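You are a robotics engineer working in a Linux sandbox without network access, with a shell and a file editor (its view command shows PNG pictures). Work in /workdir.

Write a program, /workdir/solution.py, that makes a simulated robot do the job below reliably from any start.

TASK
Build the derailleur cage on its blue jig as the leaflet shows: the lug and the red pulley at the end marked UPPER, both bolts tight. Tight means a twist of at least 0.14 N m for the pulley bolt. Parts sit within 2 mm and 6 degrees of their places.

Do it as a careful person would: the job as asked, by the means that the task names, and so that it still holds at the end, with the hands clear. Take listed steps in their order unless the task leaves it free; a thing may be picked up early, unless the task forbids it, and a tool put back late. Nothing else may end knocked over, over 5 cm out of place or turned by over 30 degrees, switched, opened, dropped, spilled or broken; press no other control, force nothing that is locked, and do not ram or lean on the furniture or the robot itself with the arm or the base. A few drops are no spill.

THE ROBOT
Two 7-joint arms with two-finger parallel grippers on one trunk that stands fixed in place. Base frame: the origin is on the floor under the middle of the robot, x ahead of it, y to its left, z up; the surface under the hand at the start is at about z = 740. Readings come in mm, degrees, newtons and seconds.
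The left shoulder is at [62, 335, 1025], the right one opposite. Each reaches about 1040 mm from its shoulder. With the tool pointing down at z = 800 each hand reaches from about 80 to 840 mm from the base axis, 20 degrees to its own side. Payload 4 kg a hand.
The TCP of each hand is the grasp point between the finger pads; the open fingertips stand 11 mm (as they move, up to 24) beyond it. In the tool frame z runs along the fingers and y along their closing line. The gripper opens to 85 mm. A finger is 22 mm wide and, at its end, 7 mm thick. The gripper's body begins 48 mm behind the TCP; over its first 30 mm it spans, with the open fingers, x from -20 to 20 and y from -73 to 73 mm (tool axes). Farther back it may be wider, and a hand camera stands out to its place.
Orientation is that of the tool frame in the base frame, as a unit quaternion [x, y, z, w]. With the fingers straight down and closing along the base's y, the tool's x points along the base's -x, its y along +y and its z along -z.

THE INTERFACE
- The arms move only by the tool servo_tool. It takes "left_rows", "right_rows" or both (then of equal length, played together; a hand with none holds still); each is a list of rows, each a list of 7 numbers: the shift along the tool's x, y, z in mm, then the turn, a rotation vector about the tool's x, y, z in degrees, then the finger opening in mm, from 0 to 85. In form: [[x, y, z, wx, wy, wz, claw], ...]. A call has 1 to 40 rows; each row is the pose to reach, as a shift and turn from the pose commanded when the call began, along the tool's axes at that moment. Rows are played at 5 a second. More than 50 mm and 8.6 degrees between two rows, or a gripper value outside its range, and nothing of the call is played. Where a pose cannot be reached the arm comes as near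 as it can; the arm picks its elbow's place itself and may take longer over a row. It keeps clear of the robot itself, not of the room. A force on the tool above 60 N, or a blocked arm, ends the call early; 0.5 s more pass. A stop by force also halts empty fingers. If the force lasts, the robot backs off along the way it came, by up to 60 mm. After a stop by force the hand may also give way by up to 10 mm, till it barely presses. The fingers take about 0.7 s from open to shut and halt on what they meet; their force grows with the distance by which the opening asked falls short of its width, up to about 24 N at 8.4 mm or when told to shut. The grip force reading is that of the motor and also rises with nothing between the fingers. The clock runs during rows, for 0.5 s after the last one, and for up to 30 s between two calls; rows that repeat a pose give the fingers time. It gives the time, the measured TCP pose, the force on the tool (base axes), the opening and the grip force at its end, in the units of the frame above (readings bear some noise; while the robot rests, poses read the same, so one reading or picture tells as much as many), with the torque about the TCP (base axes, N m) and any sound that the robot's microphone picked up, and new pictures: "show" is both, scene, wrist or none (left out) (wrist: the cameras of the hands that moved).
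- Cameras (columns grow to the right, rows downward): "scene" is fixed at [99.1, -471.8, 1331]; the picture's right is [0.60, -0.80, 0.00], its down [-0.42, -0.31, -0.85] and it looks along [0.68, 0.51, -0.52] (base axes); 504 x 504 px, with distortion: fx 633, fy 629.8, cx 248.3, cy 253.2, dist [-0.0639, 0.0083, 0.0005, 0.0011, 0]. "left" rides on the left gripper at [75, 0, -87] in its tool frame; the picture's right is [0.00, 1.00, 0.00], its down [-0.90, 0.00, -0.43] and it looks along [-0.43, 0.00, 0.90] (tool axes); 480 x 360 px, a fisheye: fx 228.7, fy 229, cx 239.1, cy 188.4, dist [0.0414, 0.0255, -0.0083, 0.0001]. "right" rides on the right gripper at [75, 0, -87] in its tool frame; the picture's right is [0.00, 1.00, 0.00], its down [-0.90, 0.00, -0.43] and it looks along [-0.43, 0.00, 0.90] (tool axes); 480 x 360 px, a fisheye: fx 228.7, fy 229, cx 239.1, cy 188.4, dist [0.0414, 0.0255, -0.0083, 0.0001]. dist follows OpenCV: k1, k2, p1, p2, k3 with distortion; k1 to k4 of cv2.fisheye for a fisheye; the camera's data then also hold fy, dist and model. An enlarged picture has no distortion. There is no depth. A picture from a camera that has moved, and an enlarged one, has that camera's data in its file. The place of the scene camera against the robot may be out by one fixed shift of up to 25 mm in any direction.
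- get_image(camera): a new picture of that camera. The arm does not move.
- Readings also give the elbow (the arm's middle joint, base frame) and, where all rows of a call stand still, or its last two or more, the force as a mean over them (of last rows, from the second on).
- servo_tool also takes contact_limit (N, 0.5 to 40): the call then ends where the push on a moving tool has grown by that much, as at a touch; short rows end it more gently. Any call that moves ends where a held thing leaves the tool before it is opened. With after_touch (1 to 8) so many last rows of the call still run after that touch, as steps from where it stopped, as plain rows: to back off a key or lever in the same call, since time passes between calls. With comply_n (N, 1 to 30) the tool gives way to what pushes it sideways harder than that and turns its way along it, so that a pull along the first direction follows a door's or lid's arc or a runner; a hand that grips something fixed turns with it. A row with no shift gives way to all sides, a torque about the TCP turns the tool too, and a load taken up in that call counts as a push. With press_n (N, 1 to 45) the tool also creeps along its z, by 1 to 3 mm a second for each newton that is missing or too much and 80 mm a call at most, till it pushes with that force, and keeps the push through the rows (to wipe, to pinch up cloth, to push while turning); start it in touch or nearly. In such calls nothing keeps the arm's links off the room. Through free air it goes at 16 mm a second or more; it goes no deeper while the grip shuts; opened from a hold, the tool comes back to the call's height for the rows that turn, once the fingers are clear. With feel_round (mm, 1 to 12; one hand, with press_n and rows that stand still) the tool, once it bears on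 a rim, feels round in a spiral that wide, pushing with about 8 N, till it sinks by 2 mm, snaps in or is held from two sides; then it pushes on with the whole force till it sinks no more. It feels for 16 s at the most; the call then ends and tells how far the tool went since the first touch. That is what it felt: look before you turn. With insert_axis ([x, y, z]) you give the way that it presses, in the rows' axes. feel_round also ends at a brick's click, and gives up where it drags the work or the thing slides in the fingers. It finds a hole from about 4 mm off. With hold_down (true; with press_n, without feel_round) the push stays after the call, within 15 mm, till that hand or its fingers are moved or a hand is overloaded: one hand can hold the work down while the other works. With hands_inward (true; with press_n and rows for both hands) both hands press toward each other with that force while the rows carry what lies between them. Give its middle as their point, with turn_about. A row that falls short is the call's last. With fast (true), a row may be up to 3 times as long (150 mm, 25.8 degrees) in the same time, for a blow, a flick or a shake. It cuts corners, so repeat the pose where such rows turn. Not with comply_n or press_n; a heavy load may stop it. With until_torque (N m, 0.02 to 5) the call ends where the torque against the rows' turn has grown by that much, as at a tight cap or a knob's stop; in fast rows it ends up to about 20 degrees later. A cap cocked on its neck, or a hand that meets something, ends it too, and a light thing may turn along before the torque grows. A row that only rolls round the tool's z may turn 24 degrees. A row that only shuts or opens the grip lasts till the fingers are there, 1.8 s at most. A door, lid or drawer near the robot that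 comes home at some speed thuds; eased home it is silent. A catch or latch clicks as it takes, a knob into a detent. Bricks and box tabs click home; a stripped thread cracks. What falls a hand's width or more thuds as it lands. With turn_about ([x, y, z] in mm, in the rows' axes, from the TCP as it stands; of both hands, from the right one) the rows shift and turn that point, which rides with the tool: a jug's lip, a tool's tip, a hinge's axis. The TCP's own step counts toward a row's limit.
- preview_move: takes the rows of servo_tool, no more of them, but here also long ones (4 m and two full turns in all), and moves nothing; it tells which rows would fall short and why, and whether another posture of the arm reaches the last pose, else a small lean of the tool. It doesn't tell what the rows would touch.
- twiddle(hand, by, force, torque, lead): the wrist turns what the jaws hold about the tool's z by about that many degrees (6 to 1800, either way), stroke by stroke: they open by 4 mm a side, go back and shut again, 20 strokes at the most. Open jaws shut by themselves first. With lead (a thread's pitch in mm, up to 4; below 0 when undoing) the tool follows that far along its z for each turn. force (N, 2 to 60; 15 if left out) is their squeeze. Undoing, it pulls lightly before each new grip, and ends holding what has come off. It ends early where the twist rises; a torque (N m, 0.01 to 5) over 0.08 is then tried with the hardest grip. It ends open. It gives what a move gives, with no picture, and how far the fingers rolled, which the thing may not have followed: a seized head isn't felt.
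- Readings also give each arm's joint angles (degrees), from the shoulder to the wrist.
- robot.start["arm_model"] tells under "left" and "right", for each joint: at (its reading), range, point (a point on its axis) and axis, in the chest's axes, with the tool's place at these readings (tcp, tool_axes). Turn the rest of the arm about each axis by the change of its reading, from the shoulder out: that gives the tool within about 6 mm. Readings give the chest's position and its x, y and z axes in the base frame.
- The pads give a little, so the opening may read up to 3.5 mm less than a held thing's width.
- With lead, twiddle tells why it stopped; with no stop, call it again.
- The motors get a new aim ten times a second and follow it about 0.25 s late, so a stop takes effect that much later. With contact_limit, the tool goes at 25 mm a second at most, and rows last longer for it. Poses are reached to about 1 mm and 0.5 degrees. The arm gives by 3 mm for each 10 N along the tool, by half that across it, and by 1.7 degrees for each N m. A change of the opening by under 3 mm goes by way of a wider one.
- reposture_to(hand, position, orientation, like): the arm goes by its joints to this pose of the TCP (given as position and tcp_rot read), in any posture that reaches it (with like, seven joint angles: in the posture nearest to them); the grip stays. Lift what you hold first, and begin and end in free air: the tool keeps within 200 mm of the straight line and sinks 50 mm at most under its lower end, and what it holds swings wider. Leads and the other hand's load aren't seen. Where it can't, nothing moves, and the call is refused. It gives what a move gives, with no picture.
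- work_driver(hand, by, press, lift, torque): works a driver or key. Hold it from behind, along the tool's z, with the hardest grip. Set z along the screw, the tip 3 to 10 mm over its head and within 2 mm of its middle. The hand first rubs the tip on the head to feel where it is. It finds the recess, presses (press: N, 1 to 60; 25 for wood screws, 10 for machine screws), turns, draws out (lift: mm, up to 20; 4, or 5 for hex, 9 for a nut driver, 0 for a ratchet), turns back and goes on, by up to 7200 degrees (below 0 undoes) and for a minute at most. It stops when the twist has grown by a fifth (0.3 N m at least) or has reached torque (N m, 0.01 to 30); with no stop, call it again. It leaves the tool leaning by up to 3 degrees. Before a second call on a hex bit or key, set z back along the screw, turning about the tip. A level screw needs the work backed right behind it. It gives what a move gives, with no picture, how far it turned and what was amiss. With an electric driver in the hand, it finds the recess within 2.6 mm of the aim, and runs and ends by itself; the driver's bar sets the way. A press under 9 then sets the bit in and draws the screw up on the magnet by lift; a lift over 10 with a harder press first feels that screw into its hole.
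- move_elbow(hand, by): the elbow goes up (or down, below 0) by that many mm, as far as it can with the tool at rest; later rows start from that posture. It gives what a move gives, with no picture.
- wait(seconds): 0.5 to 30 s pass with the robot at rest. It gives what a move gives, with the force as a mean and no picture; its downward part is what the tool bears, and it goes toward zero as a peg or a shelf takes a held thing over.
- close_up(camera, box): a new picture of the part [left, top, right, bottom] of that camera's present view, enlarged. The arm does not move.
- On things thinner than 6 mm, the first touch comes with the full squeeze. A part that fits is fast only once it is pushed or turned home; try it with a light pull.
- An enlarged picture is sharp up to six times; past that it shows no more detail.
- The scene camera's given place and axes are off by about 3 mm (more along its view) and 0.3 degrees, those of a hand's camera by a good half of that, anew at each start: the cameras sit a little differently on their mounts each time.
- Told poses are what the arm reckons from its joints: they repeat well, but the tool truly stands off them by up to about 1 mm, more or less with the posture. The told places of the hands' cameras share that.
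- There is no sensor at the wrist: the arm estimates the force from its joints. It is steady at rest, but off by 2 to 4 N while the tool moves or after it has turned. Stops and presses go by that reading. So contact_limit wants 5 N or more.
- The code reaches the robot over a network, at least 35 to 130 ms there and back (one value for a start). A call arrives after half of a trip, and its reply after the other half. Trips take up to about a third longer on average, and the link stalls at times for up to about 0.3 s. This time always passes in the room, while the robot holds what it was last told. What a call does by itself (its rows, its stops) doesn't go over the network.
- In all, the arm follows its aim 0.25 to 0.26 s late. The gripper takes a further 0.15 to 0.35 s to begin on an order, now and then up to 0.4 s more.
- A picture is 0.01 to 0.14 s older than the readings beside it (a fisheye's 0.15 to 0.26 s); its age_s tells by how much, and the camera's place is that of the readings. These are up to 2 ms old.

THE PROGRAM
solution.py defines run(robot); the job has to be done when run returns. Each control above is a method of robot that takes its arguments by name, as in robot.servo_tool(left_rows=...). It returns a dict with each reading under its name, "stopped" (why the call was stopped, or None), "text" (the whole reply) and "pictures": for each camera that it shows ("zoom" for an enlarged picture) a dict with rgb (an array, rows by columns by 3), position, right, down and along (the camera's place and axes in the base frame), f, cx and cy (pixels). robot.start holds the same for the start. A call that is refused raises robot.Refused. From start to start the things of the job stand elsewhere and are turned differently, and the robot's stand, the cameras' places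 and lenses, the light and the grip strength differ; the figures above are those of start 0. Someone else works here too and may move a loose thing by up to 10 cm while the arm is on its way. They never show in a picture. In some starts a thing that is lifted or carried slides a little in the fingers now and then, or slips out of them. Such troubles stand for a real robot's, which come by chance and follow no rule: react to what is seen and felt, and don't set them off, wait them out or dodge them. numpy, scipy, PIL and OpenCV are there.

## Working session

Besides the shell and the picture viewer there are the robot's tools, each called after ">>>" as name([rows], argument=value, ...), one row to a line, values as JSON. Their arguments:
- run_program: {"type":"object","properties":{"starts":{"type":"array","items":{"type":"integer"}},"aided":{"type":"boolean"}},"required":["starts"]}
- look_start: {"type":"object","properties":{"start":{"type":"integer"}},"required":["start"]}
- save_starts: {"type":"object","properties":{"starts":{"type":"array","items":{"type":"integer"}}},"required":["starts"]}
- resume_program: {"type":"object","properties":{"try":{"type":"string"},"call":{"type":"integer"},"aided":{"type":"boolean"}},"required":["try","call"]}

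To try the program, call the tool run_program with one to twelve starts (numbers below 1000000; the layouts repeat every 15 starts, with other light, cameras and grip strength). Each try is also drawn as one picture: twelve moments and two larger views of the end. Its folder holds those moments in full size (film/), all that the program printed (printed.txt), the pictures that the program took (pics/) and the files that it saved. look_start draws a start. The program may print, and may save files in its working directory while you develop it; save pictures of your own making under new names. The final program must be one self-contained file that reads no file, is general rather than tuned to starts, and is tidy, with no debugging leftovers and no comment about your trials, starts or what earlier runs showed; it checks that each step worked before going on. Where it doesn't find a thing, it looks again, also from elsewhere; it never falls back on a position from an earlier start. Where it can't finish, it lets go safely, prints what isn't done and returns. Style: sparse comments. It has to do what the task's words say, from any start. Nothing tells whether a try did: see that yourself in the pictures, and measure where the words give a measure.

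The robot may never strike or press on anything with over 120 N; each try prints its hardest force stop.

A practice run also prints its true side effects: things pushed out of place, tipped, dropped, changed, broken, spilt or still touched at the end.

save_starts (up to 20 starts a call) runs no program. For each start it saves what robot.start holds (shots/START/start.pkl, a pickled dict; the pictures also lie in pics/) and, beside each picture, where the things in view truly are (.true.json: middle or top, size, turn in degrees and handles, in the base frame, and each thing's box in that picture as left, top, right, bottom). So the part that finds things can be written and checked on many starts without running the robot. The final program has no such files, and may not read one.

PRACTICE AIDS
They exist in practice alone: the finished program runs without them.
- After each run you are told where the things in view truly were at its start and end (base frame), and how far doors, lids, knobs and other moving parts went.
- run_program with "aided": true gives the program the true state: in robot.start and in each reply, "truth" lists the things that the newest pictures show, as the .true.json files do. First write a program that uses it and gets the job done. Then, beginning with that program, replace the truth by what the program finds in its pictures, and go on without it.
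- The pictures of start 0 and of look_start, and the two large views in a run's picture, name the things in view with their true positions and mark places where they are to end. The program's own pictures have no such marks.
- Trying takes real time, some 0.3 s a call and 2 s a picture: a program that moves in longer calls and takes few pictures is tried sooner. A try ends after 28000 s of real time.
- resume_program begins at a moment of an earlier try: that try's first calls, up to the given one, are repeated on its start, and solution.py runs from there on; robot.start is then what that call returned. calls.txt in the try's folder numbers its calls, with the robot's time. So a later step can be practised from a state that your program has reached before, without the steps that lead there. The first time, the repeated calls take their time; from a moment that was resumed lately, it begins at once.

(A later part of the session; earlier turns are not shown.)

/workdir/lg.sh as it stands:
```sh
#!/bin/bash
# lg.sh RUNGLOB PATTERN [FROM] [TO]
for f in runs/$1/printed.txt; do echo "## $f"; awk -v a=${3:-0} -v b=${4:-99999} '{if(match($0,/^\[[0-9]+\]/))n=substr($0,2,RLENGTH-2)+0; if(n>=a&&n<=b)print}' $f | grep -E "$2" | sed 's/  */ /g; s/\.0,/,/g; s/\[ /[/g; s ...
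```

```bash
cd /workdir && cat src/k_bolts.py; cat dev/lib.py dev/t4.py dev/ov.py dev/ed.py
```

```text
# ---------------------------------------------------------------- screwing the bolts in

PITCH, HEAD_HOME = .8, JIG_SEAT + 17.3
HANDLE_GRIP, TURN_STEP, TIGHT = 90., 5., .25


def finger_stroke(arm, head, yaw):
    """Turns the head clockwise by two thirds of a turn, and comes back with open fingers."""
    rows = [(turn, 0, 16) for turn in range(24, 121, 24)] + [(120, 0, 0)] * 2
    rows += [(turn, .8, 0) for turn in range(120, -121, -24)] + [(-120, .8, 16)] * 2
    rows += [(turn, 0, 16) for turn in range(-120, 1, 24)]
    grasp = head + (tip_length(BOLT.width) - 1) * EZ
    arm.move(Pose(grasp, tool_axes(yaw)), claw=16, step=4, contact_limit=10)
    poses = [Pose(arm.aim.p - sink * EZ, arm.aim.R @ rot(-.998 * turn * EZ)) for turn, sink, _ in rows]
    if arm.play(poses, [claw for _, _, claw in rows])['stopped']:
        arm.grip(16, 16)
        raise Trouble('the fingers met something while turning the bolt')


def run_in(cell, end):
    """Spins a bolt down with the fingers until its head is seen to be on the plate."""
    bolt, home = cell.bench.seated(BOLT, end), TABLE + HEAD_HOME
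    arm = cell.nearest_arm(bolt.pose.p, 8)
    hover = overhead(arm, bolt.pose.p)
    for attempt in range(5):
        try:
            head = cell.inspect(arm, hover, HEAD, bolt.pose, 16, 65 * (attempt > 1))
            if head is None or gap(head.p, bolt.pose.p) > 5:
                raise Trouble('the head of the bolt is not in sight')
            judge('head', Part(BOLT, head))  #D
            if attempt and head.p[2] < home + 2.3:
                bolt.pose.p[2] = home
                return
            for stroke in range(11):
                sunk = min(stroke * PITCH * 2 / 3, bolt.pose.p[2] - home)
                finger_stroke(arm, at_height(head.p, bolt.pose.p[2] - sunk), hover.yaw)
        except Trouble as trouble:
            print(f'Setback: {trouble}.')
        arm.move(hover, step=8)
    raise Stuck('a bolt does not run into its thread')


def driver_grip(lean):
    """The driver's pose in the hand."""
    R = tool_axes(0, lean).T
    return Pose(5 * EZ - HANDLE_GRIP * R[:, 2], R)


def hand_for(held, tip, yaw):
    """The pose of the hand that stands the driver upright on this point."""
    R = tool_axes(yaw, heading((-held.axis[2], held.axis[0])))
    return Pose(tip - R @ held.p, R)


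def sweep(bench, arm, held, tip, lift):
    """The longest run of yaws, clockwise, at which the hand can hold the driver on this point."""
    solids, runs = bench.fixed, [[]]
    for yaw in heading(tip - arm.shoulder) - np.arange(-65, 66, TURN_STEP):
        pose = hand_for(held, tip, yaw)
        if strain(arm, pose) + strain(arm, pose.shifted(lift * EZ)) < np.inf and freedom(solids, [pose], hand_points(45)) > 1:
            runs[-1].append(yaw)
        else:
            runs.append([])
    return max(runs, key=len)


def take_driver(cell):
    """Draws the driver with the arm and the lean that can turn it furthest."""
    bench, mouth = cell.bench, cell.bench.tube_mouth
    options = []
    for arm, lean in product(cell.arms, range(8, 37, 4)):
        held = driver_grip(lean)
        yaws = sweep(bench, arm, held, mouth - TUBE_DEPTH * EZ, TUBE_DEPTH + 15)
        steps = min(len(sweep(bench, arm, held, bench.seated(BOLT, end).pose.p, 18)) for end in (UPPER, LOWER))
        if yaws:
            merit = min(steps, 23) + min(len(yaws), 13) - lean / 10 - gap(arm.shoulder, mouth) / 50
            options.append((merit, arm, held, yaws[len(yaws) // 4:][:7]))
    if not options:
        raise Stuck('the driver is out of reach')
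    _, arm, held, yaws = best_of(options)
    note('driver', arm.name, held.p, yaws[0], best_of(options)[0])  #D
    over = within_reach(arm, hand_for(held, mouth + 40 * EZ, yaws[0]))
    cell.travel(arm, over, 46)
    if arm.move(hand_for(held, mouth - TUBE_DEPTH * EZ, yaws[0]), step=8, contact_limit=12):
        arm.grip(0, 0)
    if not holds(arm, DRIVER):
        arm.grip(46, 46)
        arm.move(over, step=10)
        raise Trouble('the fingers missed the driver')
    arm.held, bench.driver = Part(DRIVER, held), []
    cell.last_seen[DRIVER], cell.stowing_yaw = mouth, yaws[-1]
    arm.shift((TUBE_DEPTH + 15) * EZ, step=6)
    check_hold(cell, arm)
    return arm


def watch(cell, watcher, outline, top):
    """Brings the free hand's camera to bear on a round opening, and measures where that is."""
    R = tool_axes(-15 * watcher.side, 20)
    for x, y, z in ((0, 195, 185), (-45, 195, 165), (35, 200, 210)):
        stand = Pose(top + (x, y * watcher.side, z) - R @ CAMERA_MOUNT.p, R)
        stand = stand.shifted((55 - clearance(cell.bench.neighbours, stand.p, 55.)) * EZ)
        cell.travel(watcher, within_reach(watcher, stand), 0., alone=False)
        opening = cell.measure(watcher, outline, Pose(top), 20, floor=2.)
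        if opening:
            return opening
    raise Trouble('the place for the tip of the driver is not in sight')


def sight_bit(arm, watcher, z, span):
    """Corrects how the driver sits in the hand from the other hand's picture, given the tip's height.

    The driver tilts about the closing line of the fingers, which shows only where the camera looks along that."""
    guess, pivot = Pose(at_height(arm.load.p, z), arm.load.R), arm.pose.R[:, 1]
    view = watcher.zoom(guess.p, 20)
    tilts = np.arange(-3, 4) if abs(pivot @ level(heading(guess.p - view.pose.p))) > .7 else [0]
    pose = guess
    for outline, step, reach in ((bit_outline, 3, span), (shaft_outline, 2, 1), (shaft_outline, .7, 1)):
        poses = [Pose(pose.p, rot(step * tilt * pivot) @ pose.R) for tilt in tilts]
        score, found = best_of(slide_search(view, outline, poses, reach))
        if outline is bit_outline and score < .45:
            raise Trouble('the tip of the driver is not in sight')
        pose = found if outline is bit_outline else Pose(pose.p, found.R)
    pose.p = fit_pose([(view, -smooth(view.rgb.mean(2), .8))], bit_outline, pose, (5, 5, .01, 2, 2, .01))[0].p
    note('bit', pose.p - guess.p, turn_of(pose.R @ guess.R.T) @ pivot, score, pose.local(arm.pose(5 * EZ)))  #D
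    keep('bit', views=[view], outline='bit_outline', fit=pose, score=score)  #D
    arm.held.pose = arm.pose.inverse() @ pose
    return pose.p


def set_bit(arm, watcher, socket, yaw):
    """Stands the bit on the middle of an opening; gives the point that the tip has to be sent to for that."""
    for attempt in range(4):
        spot = at_height(arm.aim(arm.held.pose.p) + socket - arm.load.p, socket[2])
        if attempt:
            arm.shift(5 * EZ, step=2)
        arm.move(hand_for(arm.held.pose, spot + 3 * EZ, yaw), step=3, pressing=True)
        arm.shift(-14 * EZ, step=1, contact_limit=7, pressing=True)
        judge_bolts(arm, socket)  #D
        sunk = arm.load.p[2] < socket[2] - (2.2 if attempt else 8)
        if sunk or gap(sight_bit(arm, watcher, socket[2], 5), socket) < .8:
            break
    return arm.aim(arm.held.pose.p)


def twist_home(arm, spot, yaws):
    """Turns clockwise until the bolt is tight or the hand can turn no further, then eases off; gives the twist reached.

    The reading scatters from move to move, so several are compared, with and without the load."""
    def twist_at(yaw):
        arm.move(hand_for(arm.held.pose, at_height(spot, arm.load.p[2] - 3), yaw), pressing=True, settle=1)
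        judge_bolts(arm, spot, round(yaw), arm.torque[2])  #D
        return arm.torque[2]

    def load_at(yaw):
        gains = []
        while len(gains) < 3 or len(gains) < 6 and .1 < np.mean(gains) < TIGHT + .12:
            gains.append(twist_at(yaw - 2 - len(gains)) - twist_at(yaw + 12 - len(gains)))
        note('twist', np.array(twists), np.array(gains), np.mean(gains))  #D
        return float(np.mean(gains))

    twists, load = [twist_at(yaws[1] + turn) for turn in (2, 7, 2, 7)], 0.
    for yaw in yaws[1:-1]:
        twists.append(twist_at(yaw))
        if np.mean(twists[-2:]) > np.median(twists[:-2]) + .24 or yaw == yaws[-2]:
            load = load_at(yaw)
            if load > TIGHT:
                break
    twist_at(yaw + 15)
    twist_at(yaw + 10)
    return load


def draw_bit(arm, watcher, spot, pulley):
    """Draws the bit out with a waggle, and makes sure that the cage has stayed on the jig."""
    bottom, yaw = at_height(spot, arm.load.p[2]), arm.yaw
    for swing in (4, 7, 10, 7, 10, 13):
        poses = [hand_for(arm.held.pose, bottom + rise * EZ + (.5 + swing / 15) * level(70 * k) * (rise < 5),
                          yaw + swing * level(90 * k)[1]) for k, rise in enumerate(np.linspace(-1, 5.5, 13))]
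        arm.move(*poses, settle=1, pressing=True)
        if arm.load.p[2] < bottom[2] + 4.7:
            arm.shift((bottom[2] + 5.5 - arm.load.p[2]) * EZ, step=1.5, settle=1)
        view = watcher.zoom(pulley.pose.p, 40)
        seen = best_of(slide_search(view, pulley.kind.outline, [Pose(pulley.pose.p, R) for R in pulley.kind.resting], 8))[1]
        note('drawn', arm.load.p - bottom, seen.p - pulley.pose.p)  #D
        judge_bolts(arm, spot)  #D
        if gap(seen.p, view.pose.p) < gap(pulley.pose.p, view.pose.p) + 1.8:
            arm.shift(4 * EZ, step=2, settle=1)
            return
        arm.shift(-6.5 * EZ, step=1, contact_limit=9, pressing=True)
    raise Stuck('the bit is jammed in a bolt')


def tighten(cell, end):
    """One hand works the driver while the camera of the other watches its tip."""
    arm = next((arm for arm in cell.arms if arm.held), None) or take_driver(cell)
    watcher, top = cell.other(arm), cell.bench.seated(BOLT, end).pose.p + 3 * EZ
    pulley = cell.bench.seated(RED if end == UPPER else PURPLE, end)
    for count, offset in enumerate(spiral(.7, 90)[:8]):
        yaws = sweep(cell.bench, arm, arm.held.pose, top, 15)
        if len(yaws) < 14 or gap(arm.held.pose.local(5 * EZ), (0, 0)) > 7:
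            return_driver(cell)
            raise Trouble('the driver has shifted in the fingers')
        if count == 0:
            cell.travel(arm, hand_for(arm.held.pose, top + 15 * EZ, yaws[0]))
        socket = watch(cell, watcher, head_face, top)
        pulley.pose.p[:2] = socket.p[:2]
        arm.move(*(hand_for(arm.held.pose, socket.p + lift * EZ, yaws[0]) for lift in (15, 5)),
                 step=6, contact_limit=9, settle=1)
        check_hold(cell, arm)
        sight_bit(arm, watcher, arm.load.p[2], 9)
        spot = set_bit(arm, watcher, socket.p + offset, yaws[0])
        twist = twist_home(arm, spot, yaws)
        draw_bit(arm, watcher, spot, pulley)
        arm.move(arm.aim.shifted(6 * EZ), hand_for(arm.held.pose, top + 13 * EZ, min(yaws, key=abs)), settle=2)
        sight_bit(arm, watcher, arm.load.p[2], 11)
        if twist > TIGHT:
            print(f'A bolt is tight, at about {twist:.2f} N m.')
            return
    raise Trouble('a bolt does not come tight')


def enter_tube(cell, arm, yaw):
    """Brings the bit into the mouth of its holder; gives where that is."""
    watcher, mouth = cell.other(arm), cell.bench.tube_mouth
    cell.travel(arm, hand_for(arm.held.pose, mouth + 15 * EZ, yaw))
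    with suppress(Trouble):
        mouth = watch(cell, watcher, tube_outline, mouth).p
        sight_bit(arm, watcher, arm.load.p[2], 9)
        set_bit(arm, watcher, mouth, yaw)
    for offset in spiral(2.2, yaw)[1:]:
        check_hold(cell, arm)
        note('tube', offset, arm.load.p - mouth, arm.force)  #D
        if arm.load.p[2] < mouth[2] - 8:
            return mouth
        arm.move(arm.aim.shifted(8 * EZ), hand_for(arm.held.pose, mouth + offset + 6 * EZ, yaw), step=4)
        arm.shift(-20 * EZ, step=2, contact_limit=8, pressing=True)
    arm.shift(25 * EZ, step=4)
    raise Trouble('the driver does not go into its holder')


def return_driver(cell):
    arm, bench = next(arm for arm in cell.arms if arm.held), cell.bench
    yaws = sweep(bench, arm, arm.held.pose, bench.tube_mouth - TUBE_DEPTH * EZ, TUBE_DEPTH + 15)
    yaw = min(yaws, key=lambda yaw: abs(yaw - cell.stowing_yaw), default=cell.stowing_yaw)
    mouth = enter_tube(cell, arm, yaw)
    for offset in spiral(2, yaw)[1:6]:
        if arm.load.p[2] > mouth[2] - 35:
            arm.move(hand_for(arm.held.pose, at_height(mouth + offset, arm.load.p[2] + 1), yaw), pressing=True)
            arm.shift((mouth[2] - TUBE_DEPTH - arm.load.p[2]) * EZ, step=3, contact_limit=12, pressing=True)
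            note('tube end', arm.load.p - mouth, arm.force)  #D
    if arm.load.p[2] > mouth[2] - 16:
        arm.shift(32 * EZ, step=4)
        raise Trouble('the driver jams in its holder')
    bench.driver, arm.held = Part(DRIVER, Pose(mouth - TUBE_DEPTH * EZ)).solids, None
    arm.grip(32, 46)
    arm.move(*(within_reach(arm, arm.aim.shifted(rise * EZ)) for rise in (55, 95)), step=12)


import glob,pickle,sys,os
for f in sorted(glob.glob('/workdir/src/[a-z]_*.py')): exec(compile(open(f).read(),f,'exec'))
def keep(*a,**k):pass
def _un(x):
    if isinstance(x,tuple) and x and isinstance(x[0],str) and x[0]=='Pose': return Pose(x[1],x[2])
    if isinstance(x,tuple) and x and isinstance(x[0],str) and x[0]=='View':
        v=View.__new__(View);v.__dict__.update(_un(x[1]));v._cache={};return v
    if isinstance(x,dict): return {k:_un(v) for k,v in x.items()}
    if isinstance(x,list): return [_un(v) for v in x]
    return x
def load(pat):
    out=[]
    for fn in sorted(glob.glob(f'/workdir/runs/{pat}/keep.pkl')):
        with open(fn,'rb') as f:
            while True:
                try:n,t,d=pickle.load(f)
                except (EOFError,pickle.UnpicklingError):break
                d=_un(d);d['n']=n;d['tag']=t;d['run']=fn.split('/')[-2];out.append(d)
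    return out
def ortho(v,c,hx,hy,res,z=None,grid=None,gain=1):
    X,Y=np.meshgrid(c[0]+hx-np.arange(0,2*hx,res),c[1]+hy-np.arange(0,2*hy,res),indexing='ij')
    u=v.project(np.stack([X,Y,X*0+(c[2] if z is None else z)],-1));im=np.clip(sample(v.rgb,u)*v.inside(u)[...,None].astype(float)*gain,0,255).astype(np.uint8)
    im=np.ascontiguousarray(im)
    if grid:
        for x in np.arange(-(hx//grid)*grid,hx,grid):
            for y in np.arange(-(hy//grid)*grid,hy,grid): cv2.circle(im,(int(round((hy-y)/res)),int(round((hx-x)/res))),1+(x==0 and y==0),(0,255,0),-1)
    return im
def tile(ims,cols,name='pics/a.png',scale=1):
    h=max(i.shape[0] for i in ims);w=max(i.shape[1] for i in ims)
    W=np.zeros((h*((len(ims)+cols-1)//cols),w*cols,3),np.uint8)
    for k,i in enumerate(ims):
        if i.ndim==2:i=np.repeat(np.clip(i,0,255)[...,None],3,2)
        W[h*(k//cols):h*(k//cols)+i.shape[0],w*(k%cols):w*(k%cols)+i.shape[1]]=i
    if scale!=1:W=cv2.resize(W,None,fx=scale,fy=scale,interpolation=cv2.INTER_AREA if scale<1 else cv2.INTER_CUBIC)
    cv2.imwrite('/workdir/'+name,W[...,::-1])
def draw(v,pts,col=(0,255,0),im=None,text=None):
    im=v.rgb.copy() if im is None else im
    for u in v.project(np.asarray(pts)[:,:3]):
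        if v.inside(u):cv2.circle(im,(int(round(u[0])),int(round(u[1]))),1,col,-1)
    if text:cv2.putText(im,text,(4,18),0,.6,(255,255,0),2)
    return im
def crop(v,c,r,n=200):
    s=v.scale(c);u=v.project(c);k=n/(2*r*s)
    im=cv2.warpAffine(v.rgb,np.array([[k,0,n/2-k*u[0]],[0,k,n/2-k*u[1]]]),(n,n),flags=cv2.INTER_CUBIC)
    cc=(v.centre-u)*k+n/2
    return View(dict(rgb=im,f=v.f[0]*k,fy=v.f[1]*k,cx=cc[0],cy=cc[1]),v.pose,v.hand,v.opening)
def overlay(v,kind,p,r=None,n=240,text=None):
    o=kind.outline if hasattr(kind,'outline') else kind
    w=crop(v,p.p,r or kind.reach+4,n);im=w.rgb.copy()
    for u in w.project(placed(o(p.local(v.pose.p)),p)[:,:3]):
        if w.inside(u,1):im[int(round(u[1])),int(round(u[0]))]=(0,255,0);im[int(round(u[1]))+1,int(round(u[0]))]=(0,160,0)
    if text:cv2.putText(im,text,(3,13),0,.45,(255,255,0),1)
    return im
NM={'dust shield':SHIELD,'pulley bush':BUSH,'pulley bolt':BOLT,'upper pulley':RED,'lower pulley':PURPLE,'outer cage plate':OUTER,'inner cage plate':INNER}
KN={k.name:k for k in [*NM.values(),HEAD,DRIVER]}
def cases(test):
    for d in pickle.load(open('/workdir/dev/set.pkl','rb')):
        if test(d):
            vs=[]
            for png,v in d['views']:v=_un(v);v.rgb=cv2.imdecode(png,1);vs.append(v)
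            yield dict(d,views=vs,guess=_un(d['guess']),fit=_un(d['fit']),bench=Bench(*_un(d['frames']),[]))
exec(open('dev/lib.py').read())
class Rb:start=pickle.load(open('shots/0/start.pkl','rb'))
def setup(run,n=0):
    S=load(run);cell=Cell(Rb);B=cell.bench=recognise_bench([d for d in S if 'views' in d][0]['views'])
    for st in STEPS[:n]:B.fitted[st]=Part(st.kind,B.jig@Pose((st.end*POST_X,0,35.5+st.seat)))
    return S,cell,B
def seat_of(B,step):return B.jig @ Pose((step.end * POST_X, 0, JIG_SEAT + 1.5 + max(step.release, step.seat)+(1.5 if step.kind is BOLT else .5)))
exec(open('dev/lib.py').read())
# ov.py RUN n1,n2,.. [size]
ims=[];N=int(os.environ.get('N',200))
for a in sys.argv[1:]:
    run,ns=a.split(':');ns=[int(x) for x in ns.split(',')]
    for d in load(run):
        if d['n'] in ns and 'fit' in d:
            k=KN.get(d.get('kind')) or globals()[d['outline']]
            for v in d['views']:ims.append(overlay(v,k,d['fit'],r=float(os.environ.get('R',0)) or (k.reach+4 if hasattr(k,'reach') else 12),n=N,text=f"{d['n']} {d.get('score',0):.2f} t{tilt_of(d['fit'].axis):.0f}"))
tile(ims,min(len(ims),1600//N))
def sub(f,a,b,n=1):
    f='src/'+f+'.py';s=open(f).read();assert a in s,(f,a);open(f,'w').write(s.replace(a,b) if n==0 else s.replace(a,b,n))
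def between(f,a,b,new):
    f='src/'+f+'.py';s=open(f).read();i=s.index(a);j=s.index(b,i) if b else len(s);open(f,'w').write(s[:i]+new+s[j:])
```

```bash
cd /workdir && W=150 ./lg.sh '044_start52' '.' 30 190 | grep -v 'seen\|elbow' | head -120
```

```text
## runs/044_start52/printed.txt
[38] T found red pulley [658 -115 762.0] err [1. 0. 0.5] tilt 0 0 yaw 16 -90.0
[38] T found purple pulley [658 -193 762.0] err [1. -0.5 0.5] tilt 0 0 yaw 14 -90.0
[38] T found dust shield [576 -136 761.0] err [0.1 -0.2 -0.1] tilt 0 0 yaw 0 -90.0
[38] T found dust shield [576 -174 761.0] err [0.2 -0.6 -0.1] tilt 0 0 yaw 0 -90.0
[38] T found dust shield [576 -98 761.0] err [0.5 0.3 -0.1] tilt 0 0 yaw 0 -90.0
[38] T found bush [610 -195 762.0] err [0.3 -0.4 0.5] tilt 0 0 yaw 0 -90.0
[38] T found dust shield [576 -212 761.0] err [-0.1 -1.5 -0.1] tilt 0 0 yaw 0 -90.0
[38] T found bolt [678 -60 747.0] err [0.7 0.2 0.5] tilt 0 0 yaw 0 88.0
[38] T found bolt [678 -60 747.0] err [34.2 -51.2 8.5] tilt 180 0 yaw 0 88.0
[38] ===== fitting the outer plate 22.65
[38] plan outer plate [598.25 209.56 761.5 ] True 1.69 right pick(90 20) drop(90 20) local[0. 0. -7.7] open 28 False
[42] inspect outer plate [-0.7 -0.23 0. ] 0.0 0.7
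[42] T pre outer plate [601 214 767.0] err [-0.4 -0.3 0. ] tilt 0 0 yaw 90 -90.0
[42] plan outer plate [597.55 209.33 761.5 ] True 1.0 right pick(90 20) drop(90 20) local[-0. -0. -7.7] open 28 False
[45] gripped 20.0 [-0.2 2.9 -1.4] [0.26 0.09 0.38] [-0.28 -0.32 17.15]
[50] measure [638.17 29.88 740. ] [-1.29 -1.98 0. ] 90.0 [0.62 0. 0.52] 0.74
[52] in hand [0.01 -0.14 17.29] [0.29 -0.14 0.14] 0.36 0.79
[52] T hand outer plate [641 34 805.0] err [0. 0.4 -0.7] tilt 0 0 yaw 90 -90.0
[54] stopped in row 19 (right hand): touch
[54] gauged -0.25 [-1.5 0.1 1.5]
[57] lowered 0 [-0.19 0.38 0.42] (0 7.5 0) [0.4 2.6 -0.8] 20.0
[63] inspect outer plate [-0.37 0.52 0. ] 0.0 0.78
[63] T seated outer plate [641 34 781.0] err [-0.2 0.8 0. ] tilt 0 0 yaw 90 -90.0
[63] ===== fitting the dust shield at UPPER 23.92
[63] plan dust shield [575.92 -213.48 760.85] True 1.28 right pick(15 10) drop(30 10) local[0. 0. -2.4] open 28 False
[67] inspect dust shield [0.64 1.79 0. ] 0.0 0.71
[67] T pre dust shield [576 -212 761.0] err [0.6 0.3 -0.1] tilt 0 0 yaw 0 -90.0
[67] plan dust shield [576.56 -211.69 760.85] True 0.6 right pick(15 10) drop(30 10) local[0. 0. -2.4] open 28 False
[70] gripped 19.6 [0.8 -0.2 -0.8] [-0.17 -0.42 0.18] [0.1 -0.36 22.21]
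[73] measure [638.59 76.18 788. ] [0.42 0.3 -0. ] -0.0 [0.99] 1.0
[75] in hand [-0.52 0.17 22.1 ] [-0.62 0.17 -0.11] 0.19 0.69
[75] T hand dust shield [638 76 799.0] err [0.2 -0.1 -0.3] tilt 0 1 yaw 15 -75.0
[77] stopped in row 8 (right hand): touch
[77] lowered 0 [0.57 0.71 13.25] (2.35 13.35 6.5) [0.9 -0.1 1. ] 19.6
[80] in hand [-0.44 0.11 22.1 ] [0.08 -0.05 0. ] 0.31 0.68
[80] T hand dust shield [639 77 796.0] err [-0.1 -0.4 -0.3] tilt 0 1 yaw 15 -75.0
[82] lowered 1 [0.41 0.49 6.06] (2.35 13.35 6.5) [-0.4 1.3 -1.1] 19.6
[88] inspect dust shield [0.21 0.23 0.06] 0.0 0.65
[88] T seated dust shield [639 77 778.0] err [-0.2 -0.6 -0.1] tilt 0 0 yaw 0 -73.0
[88] ===== fitting the dust shield at LOWER 29.86
[88] plan dust shield [576.16 -174.64 760.85] True 1.15 right pick(15 10) drop(30 10) local[0. 0. -2.4] open 28 False
[92] inspect dust shield [-0.16 0.73 -0. ] 0.0 0.73
[92] T pre dust shield [576 -174 761.0] err [-0. 0.1 -0.1] tilt 0 0 yaw 0 -90.0
[92] plan dust shield [576. -173.91 760.85] True 0.45 right pick(15 10) drop(30 10) local[-0. 0. -2.4] open 28 False
[95] gripped 19.6 [0.4 -0.8 -0.2] [0.09 -0.31 0.48] [-0.1 -0.29 22.57]
[98] measure [637.44 -15.3 788. ] [-0.73 0.82 -0. ] -0.0 [1.] 1.0
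[100] in hand [-0.27 0.2 22.54] [-0.17 0.2 -0.03] 0.11 0.71
[100] T hand dust shield [638 -15 799.0] err [-0.3 0. -0.5] tilt 0 1 yaw 15 -75.0
[102] lowered 0 [-0.05 0.1 6.45] (2.35 13.35 6.5) [-0.6 -0.6 0. ] 19.6
[108] inspect dust shield [0.39 -0.22 0.91] 0.0 0.66
[108] T seated dust shield [638 -16 778.0] err [-0.2 0.5 0.8] tilt 0 0 yaw 0 -73.0
[108] ===== fitting the bush at UPPER 34.09
[108] plan bush [610.33 -195.43 762.5 ] True 1.43 right pick(30 5) drop(30 5) local[-0. -0. -3.1] open 20 False
[112] inspect bush [0.17 0.79 -0. ] 0.0 0.94
[112] T pre bush [610 -195 762.0] err [0.5 0.4 0.5] tilt 0 0 yaw 0 -90.0
[112] plan bush [610.5 -194.63 762.5 ] True 0.72 right pick(30 5) drop(30 5) local[0. 0. -3.1] open 20 False
[115] gripped 12.0 [-0.5 1.1 -0.4] [0.23 0.17 -0.66] [-0.25 -0.04 20.76]
[118] measure [638.94 76.42 788. ] [0.77 0.54 -0. ] -0.0 [0.99] 1.0
[120] in hand [-0.64 0.03 20.73] [-0.39 0.03 -0.04] 0.27 0.57
[120] T hand bush [639 76 800.0] err [0.1 -0.6 0.1] tilt 0 0 yaw 0 -90.0
[122] lowered 0 [-0.43 -0.13 7.6 ] (5.7 15 7.6) [0.3 -0.8 0.1] 12.0
[128] inspect bush [-0.22 0.69 0.87] 0.0 0.77
[128] T seated bush [638 77 781.0] err [0.7 0.1 1.1] tilt 0 0 yaw 0 -92.0
[128] ===== fitting the bush at LOWER 36.15
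```

```bash
cd /workdir && W=150 ./lg.sh '044_start52' '.' 128 260 | grep -v 'elbow' | head -70; W=150 ./lg.sh '044_start52' 'seen (bush|bolt)' 30 40
```

```text
## runs/044_start52/printed.txt
[128] inspect bush [-0.22 0.69 0.87] 0.0 0.77
[128] T seated bush [638 77 781.0] err [0.7 0.1 1.1] tilt 0 0 yaw 0 -92.0
[128] ===== fitting the bush at LOWER 36.15
[151] seen bush [641.96 62.76 733.96] 85.95 170.24 0.22
[151] seen bush [659.02 3.57 757.94] 37.75 -59.74 -0.11
[151] seen bush [573.93 -100.22 754.04] 88.97 108.11 0.31
[151] seen bush [573.37 -94.66 762.5 ] 0.0 -0.03 0.26
[151] seen bush [577.36 -97.96 766.02] 89.64 -127.37 0.36
[151] seen bush [655.19 1.85 766.08] 88.02 -3.82 0.01
[151] seen bush [652.45 7.96 772.49] 86.14 -0.89 0.15
[151] seen bush [667.17 76.26 745.87] 41.86 0.19 0.15
[173] seen bush [804.4 -115.47 755.62] 36.45 144.49 0.04
[173] seen bush [812.74 112.95 777.59] 46.85 5.97 0.42
[173] seen bush [572.47 -93.29 765.54] 35.86 -6.07 0.19
[173] seen bush [572.28 -94.61 766.09] 87.82 69.04 0.4
[173] seen bush [575.86 -105.27 750.5 ] 0.0 -0.0 0.28
[173] seen bush [572.05 -98.12 766.07] 88.26 -104.06 0.23
[173] seen bush [639.02 -14.76 782.27] 0.0 0.0 0.37
[173] seen bush [796.14 249.93 789.48] 89.19 119.44 0.24
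[173] seen bush [804.53 248.24 783.43] 87.93 -72.6 0.24
[173] seen bush [788.31 241.16 799.49] 87.66 113.49 0.22
[195] seen bush [805.64 -116.47 746. ] 89.92 95.0 0.31
[195] seen bush [830.91 -78.11 745.85] 41.58 -6.08 0.21
[195] seen bush [573.64 -78.98 795.86] 39.84 176.26 0.15
[195] seen bush [573.65 -101.72 754.22] 84.1 -126.61 0.32
[195] seen bush [574.34 -97.28 769.98] 85.77 81.5 0.24
[195] seen bush [635.73 -16.08 788.91] 0.0 0.0 0.35
[195] seen bush [677.65 -58.56 773.15] 0.0 0.02 0.14
[217] seen bush [634.94 19.5 774.98] 82.1 91.25 0.19
[217] seen bush [649.74 22.41 762.5 ] 0.0 -0.01 0.14
[217] seen bush [634.75 25.53 773.03] 0.0 0.02 0.1
[217] seen bush [666.14 -32.81 745.59] 36.73 36.11 0.15
[217] seen bush [640.11 -17.05 778.43] 85.01 -100.68 0.4
[217] seen bush [572.61 -133.73 762.5 ] 0.0 0.0 0.29
[217] seen bush [571.08 -96.83 766.11] 87.29 75.77 0.37
[217] seen bush [580.11 -103.48 750.5 ] 0.0 0.0 0.29
[217] seen bush [580.64 -142.78 750.5 ] 0.0 -0.0 0.29
[217] seen bush [575.97 -94.66 766.14] 86.67 -25.09 0.38
[217] seen bush [575.99 -94.65 766.08] 88.15 -25.78 0.37
[217] seen bush [575.33 -100.37 754.27] 82.5 -67.08 0.31
[217] seen bush [655.64 -18.16 745.7 ] 38.79 -28.14 0.18
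[217] seen bush [678.33 -35.44 726.48] 36.26 -31.36 0.27
[217] seen bush [637.61 76.48 781.27] 0.0 -0.01 0.71
[217] seen bush [647.65 -20.71 766.07] 88.27 124.77 0.1
[240] seen bush [827.93 -76.66 745.42] 34.16 33.04 0.18
[240] seen bush [809.04 -116.02 742.5 ] 0.0 0.02 0.3
[240] seen bush [574.47 -99.02 766.1 ] 87.67 111.5 0.28
[240] seen bush [570.34 -99.28 735.54] 88.44 99.36 0.29
[240] seen bush [639.29 -8.53 752.05] 88.79 -90.08 0.17
[240] seen bush [565.26 -74.14 780.61] 0.0 -0.0 0.06
[240] seen bush [641.52 -55.97 796.32] 0.0 -0.0 -0.01
[240] seen bush [635.37 -41.82 746.06] 88.63 94.69 0.21
[240] seen bush [643.45 -41.05 752.17] 85.77 85.81 0.19
## runs/044_start52/printed.txt
[38] seen bush [610.33 -195.43 762.5 ] 0.0 -0.01 0.82
[38] seen bush [711.56 -111.26 750.5 ] 0.0 -0.02 0.61
[38] seen bush [828.36 -77.31 745.44] 34.49 -3.25 0.21
[38] seen bush [830.98 -79.87 746.11] 87.26 62.12 0.21
[38] seen bush [836.49 36.15 792.93] 39.17 -36.35 0.23
[38] seen bush [678.71 -59.79 751.21] 0.0 -0.0 0.2
[38] seen bush [806.49 -116.25 746.07] 88.39 -128.96 0.3
[38] seen bush [577.74 -215.63 754.12] 87.15 53.83 0.32
[38] seen bush [574.55 -209.65 766.03] 89.41 63.32 0.36
[38] seen bush [576.55 -211.36 766.06] 88.7 -75.91 0.29
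[38] seen bush [574.82 -171.92 759.58] 82.66 18.26 0.34
[38] seen bush [572.98 -214.13 754.16] 85.96 89.08 0.33
[38] seen bush [573.98 -99.35 766.05] 88.88 130.06 0.3
[38] seen bush [577.4 -97.55 746.02] 89.52 47.12 0.26
[38] seen bush [577.52 -138.46 766.13] 86.9 -160.79 0.2
[38] seen bush [578.98 -131.39 780.15] 89.76 71.58 0.16
[38] seen bolt [678.74 -59.81 752. ] 0.0 -0.0 0.7
[38] seen bolt [806.93 -116.29 752. ] 0.0 0.01 0.6
[38] seen bolt [640.55 46.36 768.02] 180.0 -0.0 0.37
[38] seen bolt [638.09 20.25 773.65] 180.0 -0.0 0.46
[38] seen bolt [558.31 -270. 781.22] 78.5 88.93 0.05
[38] seen bolt [712.17 -111.16 751. ] 180.0 0.0 0.62
[38] seen bolt [665.78 -181.33 790.16] 180.0 0.03 0.51
[38] seen bolt [829.93 -80.04 744.52] 78.5 175.95 0.41
[38] seen bolt [836.47 38.89 793.46] 78.5 85.79 0.4
[38] seen bolt [829.99 -80.03 744.52] 78.5 174.61 0.41
[38] seen bolt [829.95 -80.03 744.52] 78.5 175.8 0.41
[38] seen bolt [830. -80.03 744.52] 78.5 174.55 0.41
[38] seen bolt [577.89 -203.44 765. ] 125.65 -89.59 0.34
[38] seen bolt [575.76 -214.19 756.17] 156.17 91.27 0.56
[38] seen bolt [576.12 -212.88 763. ] 180.0 -0.0 0.73
```

```bash
cd /workdir && W=150 ./lg.sh '044_start52' '.' 150 520 | grep -v 'elbow\|seen' | head -50; W=150 ./lg.sh '044_start52' 'seen bush .(70|71|72)' 100 520
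```

```text
## runs/044_start52/printed.txt
[463] T found bush [638 77 781.0] err [-1.3 2. 5.6] tilt 0 0 yaw 0 -92.0
[463] plan bush [636.69 78.95 786.56] True 1.29 left pick(-30 10) drop(-30 10) local[-4. 0. -2.8] open 20 False
[467] inspect bush [0.89 -2.83 -4.94] 0.0 0.78
[467] T pre bush [638 77 781.0] err [-0.4 -0.9 0.6] tilt 0 0 yaw 0 -92.0
[467] plan bush [637.58 76.13 781.62] True 4.53 left pick(15 0) drop(-30 0) local[0. 0. -2.5] open 20 False
[471] inspect bush [1.26 -0.58 1.42] 0.0 0.76
[471] T pre bush [638 77 781.0] err [0.8 -1.5 2. ] tilt 0 0 yaw 0 -92.0
[471] plan bush [638.84 75.55 783.04] True 2.27 left pick(-90 10) drop(-30 10) local[-4. -0. -2.8] open 20 False
[475] inspect bush [-1.3 0.96 -1.19] 0.0 0.77
[475] T pre bush [638 77 781.0] err [-0.5 -0.5 0.8] tilt 0 0 yaw 0 -92.0
[475] plan bush [637.54 76.5 781.85] True 4.32 left pick(0 5) drop(-30 5) local[0. -0. -2.5] open 20 False
[479] gripped 12.0 [0.2 -1.3 0.3] [0.39 -0.3 -0.11] [-0.29 -0.34 21.81]
[482] measure [637.34 -16.18 788. ] [-0.83 -0.06 0. ] 0.0 [0.99] 1.0
[484] in hand [0.52 0.06 21.88] [0.81 0.06 0.07] 0.17 0.64
[484] T hand bush [638 -16 800.0] err [-0.3 -0.9 0.5] tilt 0 0 yaw -30 -122.0
[486] lowered 0 [-0.33 -0.28 8.06] (5.7 15 7.6) [-0.4 1.6 -0.2] 12.0
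[492] inspect bush [-0.44 0.24 0.74] 0.0 0.79
[492] T seated bush [637 -15 781.0] err [-0.1 -0.9 0.9] tilt 0 0 yaw 0 -122.0
[492] ===== fitting the red pulley at UPPER 111.42
[492] plan red pulley [658.99 -115. 762.5 ] True 1.26 left pick(-25 15) drop(-82 15) local[0. -0. -8.] open 57.0 False
[497] inspect red pulley [-1.37 -0.32 0. ] 0.0 0.77
[497] T pre red pulley [658 -115 762.0] err [-0.4 -0.3 0.5] tilt 0 0 yaw 16 -90.0
[497] plan red pulley [657.62 -115.32 762.5 ] True 0.58 left pick(-25 15) drop(-82 15) local[-0. 0. -8.] open 57.0 False
[500] gripped 48.8 [-0.3 -0.1 -0.6] [-0.08 -0.15 -0.33] [0.73 -0.13 13.15]
[503] measure [638.37 76.36 788. ] [0.2 0.48 0. ] -0.0 [0.98] 1.0
[505] in hand [0.29 0.08 12.83] [-0.44 0.08 -0.32] 1.61 0.78
[505] T hand red pulley [639 78 800.0] err [-0.1 -1.3 1. ] tilt 2 1 yaw -40 -147.0
[507] stopped in row 11 (left hand): touch
[507] gauged -0.58 [-1.5 -0.1 2.3]
[510] lowered 0 [-0.03 -0.05 5.9 ] (5.7 10.7 5.2) [-0.2 0.5 2.9] 48.8
[516] inspect red pulley [-0.07 0.32 0.44] 0.0 0.78
[516] T seated red pulley [639 77 781.0] err [-0.7 -0.3 0.6] tilt 0 0 yaw 24 -147.0
[516] ===== fitting the purple pulley at LOWER 113.02
[516] plan purple pulley [658.97 -193.55 762.5 ] True 1.39 left pick(-62 20) drop(-42 20) local[-0. 0. -7.7] open 65.0 False
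[520] inspect purple pulley [-1.57 0.36 0. ] 0.0 0.82
[520] T pre purple pulley [658 -193 762.0] err [-0.6 -0.2 0.5] tilt 0 0 yaw 14 -90.0
[520] plan purple pulley [657.39 -193.19 762.5 ] True 0.65 left pick(-62 20) drop(-42 20) local[0. 0. -7.7] open 65.0 False
## runs/044_start52/printed.txt
[307] seen bush [704.08 167.87 749.25] 43.23 -33.23 0.24
[307] seen bush [700.06 271.23 746.17] 85.52 -78.62 0.23
```

```bash
cd /workdir && W=150 ./lg.sh '044_start42' 'seen dust shield .6[12]..* -2[01]|found|Setb|=====' 0 1900 | head -70
```

```text
## runs/044_start42/printed.txt
[0] ===== finding the jig 0.54
[10] ===== finding the parts 2.07
[15] T found inner plate [749 215 761.0] err [1.6 -1.2 0.5] tilt 0 0 yaw 81 -99.0
[15] T found outer plate [651 213 767.0] err [1.2 -0.8 0. ] tilt 0 0 yaw 90 -90.0
[38] T found red pulley [708 -115 762.0] err [0.8 -0.5 0.5] tilt 0 0 yaw 16 -90.0
[38] T found purple pulley [708 -193 762.0] err [0.8 -1.1 0.5] tilt 0 0 yaw 14 -90.0
[38] T found dust shield [626 -136 761.0] err [0.5 -0.8 -0.1] tilt 0 0 yaw 0 -90.0
[38] T found dust shield [626 -174 761.0] err [0.6 -1. -0.1] tilt 0 0 yaw 0 -90.0
[38] T found bush [660 -195 762.0] err [0.6 -0.9 0.5] tilt 0 0 yaw 0 -90.0
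[38] T found dust shield [626 -98 761.0] err [0.5 -0.2 -0.1] tilt 0 0 yaw 0 -90.0
[38] T found bush [660 -115 762.0] err [0.7 -0.5 0.5] tilt 0 0 yaw 0 -90.0
[38] T found bolt [851 -116 747.0] err [-224.8 -97.2 20.5] tilt 180 0 yaw 0 12.0
[38] T found bolt [851 -116 747.0] err [1.4 -0.6 0.5] tilt 0 0 yaw 0 12.0
[38] ===== fitting the outer plate 21.85
[64] ===== fitting the dust shield at UPPER 23.11
[95] ===== fitting the dust shield at LOWER 27.87
[115] ===== fitting the bush at UPPER 32.13
[135] ===== fitting the bush at LOWER 34.13
[156] ===== fitting the red pulley at UPPER 36.03
[180] ===== fitting the purple pulley at LOWER 37.36
[203] ===== fitting the dust shield at UPPER 39.37
[226] ===== fitting the dust shield at LOWER 43.38
[562] T found dust shield [689 76 778.0] err [177.3 134.4 -26.1] tilt 48 0 yaw -1 -75.0
Setback: the dust shield is not where it was seen.
[789] T found dust shield [689 76 778.0] err [-27.2 -6.8 -2.5] tilt 86 0 yaw 176 -75.0
Setback: the dust shield is not where it was seen.
[1147] T found dust shield [689 76 778.0] err [177.7 134.5 -26.6] tilt 48 0 yaw -1 -75.0
Setback: the dust shield is not where it was seen.
[1486] T found dust shield [689 76 778.0] err [178.6 134.6 -30.1] tilt 48 0 yaw -1 -75.0
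Setback: the dust shield is not where it was seen.
Giving up: no dust shield was found.
```

```bash
cd /workdir && W=150 ./lg.sh '044_start42' 'seen (dust|bolt)' 30 40 | head -40; ls runs/044_start42; ls dev; du -sh runs; df -h . | tail -1
```

```text
## runs/044_start42/printed.txt
[38] seen dust shield [626.43 -212.97 760.85] 0.0 0.0 0.76
[38] seen dust shield [626.47 -98.2 760.85] 0.0 -0.0 0.81
[38] seen dust shield [626.54 -136.84 760.85] 0.0 0.0 0.84
[38] seen dust shield [626.62 -175.02 760.85] 0.0 0.0 0.83
[38] seen bolt [852.4 -116.6 752. ] 0.0 0.01 0.67
[38] seen bolt [810.41 -24.34 752. ] 0.0 0.01 0.63
[38] seen bolt [605.59 -307.1 749.95] 78.5 67.0 0.44
[38] seen bolt [688.24 38.84 777.77] 180.0 0.01 0.41
[38] seen bolt [688.33 19.87 773.96] 180.0 0.0 0.45
[38] seen bolt [613.06 -265.97 792.58] 78.5 108.01 0.05
[38] seen bolt [901.49 -3.33 777.19] 180.0 0.01 0.36
[38] seen bolt [901.14 26.99 787.6 ] 78.5 26.03 0.33
[38] seen bolt [886.81 -201.1 743. ] 180.0 0.0 0.41
[38] seen bolt [886.77 -201.08 743. ] 180.0 0.0 0.4
[38] seen bolt [898.86 32.01 786.04] 78.5 -90.38 0.34
[38] seen bolt [886.63 -200.99 743. ] 180.0 -0.0 0.42
[38] seen bolt [901.17 27.16 787.42] 78.5 18.44 0.32
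[38] seen bolt [884.85 -200.2 749.03] 78.5 -108.2 0.36
[38] seen bolt [886.56 -200.95 743. ] 180.0 -0.0 0.42
[38] seen bolt [626.18 -213.22 763. ] 180.0 -0.0 0.79
calls.txt
film
film.png
keep.pkl
pics
printed.txt
solution.py
base0.py
bs.py
e1.py
e10.py
e11.py
e12.py
e13.py
e14.py
e15.py
e16.py
e17.py
e18.py
e19.py
e2.py
e20.py
e21.py
e22.py
e3.py
e3lib.py
e4.py
e5.py
e6.py
e7.py
e8.py
e9.py
ed.py
fingerfit.py
g1.py
g2.py
g3.py
h.py
lib.py
lying.pkl
m1.py
mkset.py
none.py
ov.py
pa.py
r.py
r1.py
set.pkl
t1.py
t10.py
t11.py
t12.py
t13.py
t14.py
t15.py
t16.py
t17.py
t2.py
t3.py
t4.py
t5.py
t9.py
top.py
14G	runs
/dev/vda        252G   16G   66G  20% /
```

```bash
cd /workdir && W=150 ./lg.sh '044_start47' '.' 60 400 | grep -v 'elbow\|seen dust' | head -90
```

```text
## runs/044_start47/printed.txt
[63] inspect outer plate [-0.83 -0.02 0.18] 0.0 0.83
[63] T seated outer plate [591 -16 781.0] err [-0.4 0.8 0.2] tilt 0 0 yaw 90 -90.0
[63] ===== fitting the dust shield at UPPER 15.18
[63] plan dust shield [526.12 -186.32 760.85] True 1.14 right pick(15 10) drop(30 10) local[-0. 0. -2.4] open 28 False
[67] inspect dust shield [-0.72 0.39 0. ] 0.0 0.78
[67] T pre dust shield [526 -186 761.0] err [-0.6 0.1 -0.1] tilt 0 0 yaw 0 -90.0
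[67] plan dust shield [525.4 -185.93 760.85] True 0.43 right pick(15 10) drop(30 10) local[0. -0. -2.4] open 28 False
[70] gripped 19.5 [-2. 0. 0.6] [0.09 0.02 0.08] [0.14 -0.02 22.01]
[73] measure [588.07 25.99 788. ] [-0.24 -0.39 0. ] 0.0 [1.] 1.0
[74] stopped in row 7 (right hand): the held thing left the tool; the commanded pose is now the measured one
Setback: the dust shield is no longer in the fingers.
[80] inspect dust shield [-5.14 4.11 4.7 ] 30.79 0.02
[84] inspect dust shield [0.07 -0.4 8.67] 0.0 0.21
[88] inspect outer plate [-0.12 -0.47 0.08] 0.0 0.73
[88] T seated outer plate [591 -16 781.0] err [0.3 0.3 0.1] tilt 0 0 yaw 90 -90.0
[88] plan dust shield [526.36 -262.31 760.85] True 1.14 right pick(15 10) drop(30 10) local[-0. -0. -2.4] open 28 False
[92] inspect dust shield [-1.23 0.34 -0. ] 0.0 0.8
[92] T pre dust shield [526 -262 761.0] err [-0.9 0. -0.1] tilt 0 0 yaw 0 -90.0
[92] plan dust shield [525.13 -261.97 760.85] True 0.45 right pick(15 10) drop(30 10) local[-0. 0. -2.4] open 28 False
[95] gripped 19.5 [0.3 0.4 -1.6] [0.26 -0.34 -0.22] [0.13 -0.34 21.79]
[98] measure [588.22 25.8 788. ] [-0.09 -0.59 0. ] -0.0 [0.99] 1.0
[100] in hand [0.55 0.01 21.86] [0.41 0.01 0.06] 0.05 0.72
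[100] T hand dust shield [588 26 799.0] err [0.4 -0.3 -0.4] tilt 0 1 yaw 15 -73.0
[102] lowered 0 [0.45 0.3 6.97] (2.35 13.35 6.5) [0.3 0.2 2.2] 19.5
[108] inspect dust shield [-0.3 -0.33 0.08] 0.0 0.73
[108] T seated dust shield [588 26 778.0] err [-0.1 -0.5 -0.1] tilt 0 0 yaw 0 -72.0
[108] ===== fitting the dust shield at LOWER 25.96
[108] plan dust shield [526.11 -224.55 760.85] True 1.08 right pick(15 5) drop(30 5) local[-0. -0. -3.4] open 28 False
[112] inspect dust shield [-0.91 0.29 0. ] 0.0 0.85
[112] T pre dust shield [526 -224 761.0] err [-0.8 -0.3 -0.1] tilt 0 0 yaw 0 -90.0
[112] plan dust shield [525.2 -224.26 760.85] True 0.38 right pick(15 5) drop(30 5) local[0. 0. -3.4] open 28 False
[115] gripped 19.5 [-0.2 -1.4 -0.5] [0.17 -0.26 -0.15] [-0.45 -0.48 20.78]
[118] measure [587.56 -65.93 788. ] [-0.97 -0.32 0. ] 0.0 [1.] 1.0
[120] in hand [0.34 0.13 20.85] [0.8 0.13 0.07] 0.4 0.74
[120] T hand dust shield [589 -65 800.0] err [-0.4 -0.8 -1.1] tilt 0 1 yaw 15 -74.0
[122] stopped in row 8 (right hand): touch
[122] lowered 0 [0.6 0.06 12.15] (2.35 13.35 6.5) [2.9 0.4 -1.6] 19.5
[125] in hand [0.25 0.1 20.85] [-0.1 -0.03 -0.01] 0.43 0.73
[125] T hand dust shield [588 -65 797.0] err [-0.6 -0.8 -0.6] tilt 0 1 yaw 15 -74.0
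[127] lowered 1 [0.2 0.04 6.35] (2.35 13.35 6.5) [2.1 0.2 0.6] 19.5
[133] inspect dust shield [0.46 -0.4 -0.53] 0.0 0.76
[133] T seated dust shield [588 -66 778.0] err [0. -0.3 -0.7] tilt 0 0 yaw 0 -74.0
[133] ===== fitting the bush at UPPER 29.69
[133] plan bush [560.14 -245.09 762.5 ] True 1.26 right pick(30 5) drop(30 5) local[0. 0. -3.1] open 20 False
[137] inspect bush [-0.22 0.2 -0. ] 0.0 0.91
[137] T pre bush [560 -245 762.0] err [-0.1 0.1 0.5] tilt 0 0 yaw 0 -90.0
[137] plan bush [559.92 -244.88 762.5 ] True 0.56 right pick(30 5) drop(30 5) local[-0. -0. -3.1] open 20 False
[140] gripped 12.0 [0.6 0. 0.4] [-0.2 -0.08 -0.16] [0.42 0.09 21.21]
[143] measure [587.97 26.09 788. ] [-0.34 -0.3 0. ] 0.0 [0.98] 1.0
[145] in hand [0.4 0.05 21.21] [-0.02 0.05 -0. ] 0.2 0.61
[145] T hand bush [588 26 800.0] err [-0.2 -0.3 0.5] tilt 0 0 yaw 0 -90.0
[147] lowered 0 [0.12 0.26 7.1 ] (5.7 15 7.6) [-0.1 -0.4 1.1] 12.0
[153] inspect bush [0.18 0.3 0.34] 0.0 0.77
[153] T seated bush [588 26 781.0] err [0.1 0.4 0.5] tilt 0 0 yaw 0 -91.0
[153] ===== fitting the bush at LOWER 34.45
[153] plan bush [561.72 -176.99 750.5 ] True 2.27 right pick(75 0) drop(30 0) local[7.5 0. -2.2] open 20 False
[157] inspect bush [0.03 0.44 0. ] 0.0 0.86
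[157] T pre bush [562 -177 750.0] err [-0.3 0.5 0.5] tilt 0 0 yaw 0 -92.0
[157] plan bush [561.74 -176.55 750.5 ] True 1.66 right pick(75 0) drop(30 0) local[7.5 -0. -2.2] open 20 False
[160] gripped 0.0 [0.8 -0.7 1.2] [-0.23 0.2 -0.1 ] [7.43 0.26 22.28]
Setback: the fingers missed the bush.
[162] plan bush [561.74 -176.55 750.5 ] True 2.25 right pick(60 0) drop(30 0) local[9.2 -0. -2.2] open 20 False
[166] inspect bush [-2.12 7.21 -4.43] 88.26 0.14
Setback: the bush is not where it was seen.
[189] seen bush [559.81 -232.39 750.5 ] 0.0 0.01 0.78
[189] T found bush [560 -232 750.0] err [-0.2 -0.4 0.5] tilt 0 0 yaw 0 -92.0
[189] plan bush [559.81 -232.39 750.5 ] True 2.32 right pick(-60 0) drop(30 0) local[7.5 -0. -2.2] open 20 False
[193] inspect bush [-0.17 -0.29 0. ] 0.0 0.85
[193] T pre bush [560 -232 750.0] err [-0.4 -0.7 0.5] tilt 0 0 yaw 0 -92.0
[193] plan bush [559.63 -232.68 750.5 ] True 1.7 right pick(-60 0) drop(30 0) local[7.5 -0. -2.2] open 20 False
[196] gripped 11.7 [-1.5 -1.4 0.5] [0.63 0.3 0.1 ] [7.46 0.73 22.29]
[199] measure [588.76 -65.92 788. ] [0.23 -0.3 0. ] -0.0 [1.] 1.0
[201] in hand [7.67 0.04 22.29] [0.2 0.04 -0. ] 0.1 0.65
[201] T hand bush [589 -65 800.0] err [0.2 -0.5 0.6] tilt 0 1 yaw 90 -2.0
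[203] lowered 0 [0.12 0.69 8.53] (5.7 15 7.6) [0.9 0.8 -0.4] 11.7
[209] inspect bush [0.38 0.48 0.87] 0.0 0.78
[209] T seated bush [589 -65 781.0] err [0.1 -0.4 1.1] tilt 0 0 yaw 0 -2.0
[209] ===== fitting the red pulley at UPPER 45.76
[209] plan red pulley [607.85 -164.69 762.5 ] True 0.85 right pick(25 10) drop(49 10) local[-0. -0. -8.] open 57.0 False
[214] inspect red pulley [0.1 -0.12 0. ] 0.0 0.9
[214] T pre red pulley [608 -165 762.0] err [-0.1 0.2 0.5] tilt 0 0 yaw 17 -90.0
[214] plan red pulley [607.95 -164.81 762.5 ] True 0.15 right pick(25 10) drop(49 10) local[-0. -0. -8.] open 57.0 False
[217] gripped 48.9 [1.2 0.5 0.6] [-0.04 0.18 -0.18] [-0.27 0.16 13.15]
[220] measure [587.69 26.25 788. ] [-0.62 -0.14 0. ] 0.0 [1.] 1.0
[222] in hand [2.6 1.37 13.67] [2.87 1.37 0.52] 1.18 0.18
[222] T hand red pulley [588 26 794.0] err [2.9 1.4 6.3] tilt 1 1 yaw 41 -69.0
[224] stopped in row 6 (right hand): touch
[224] gauged -6.2 [-1.2 -0.5 1.3]
[227] lowered 0 [-0.06 0.37 5.9 ] (5.7 10.7 5.2) [-1.1 0.3 0.1] 48.4
```

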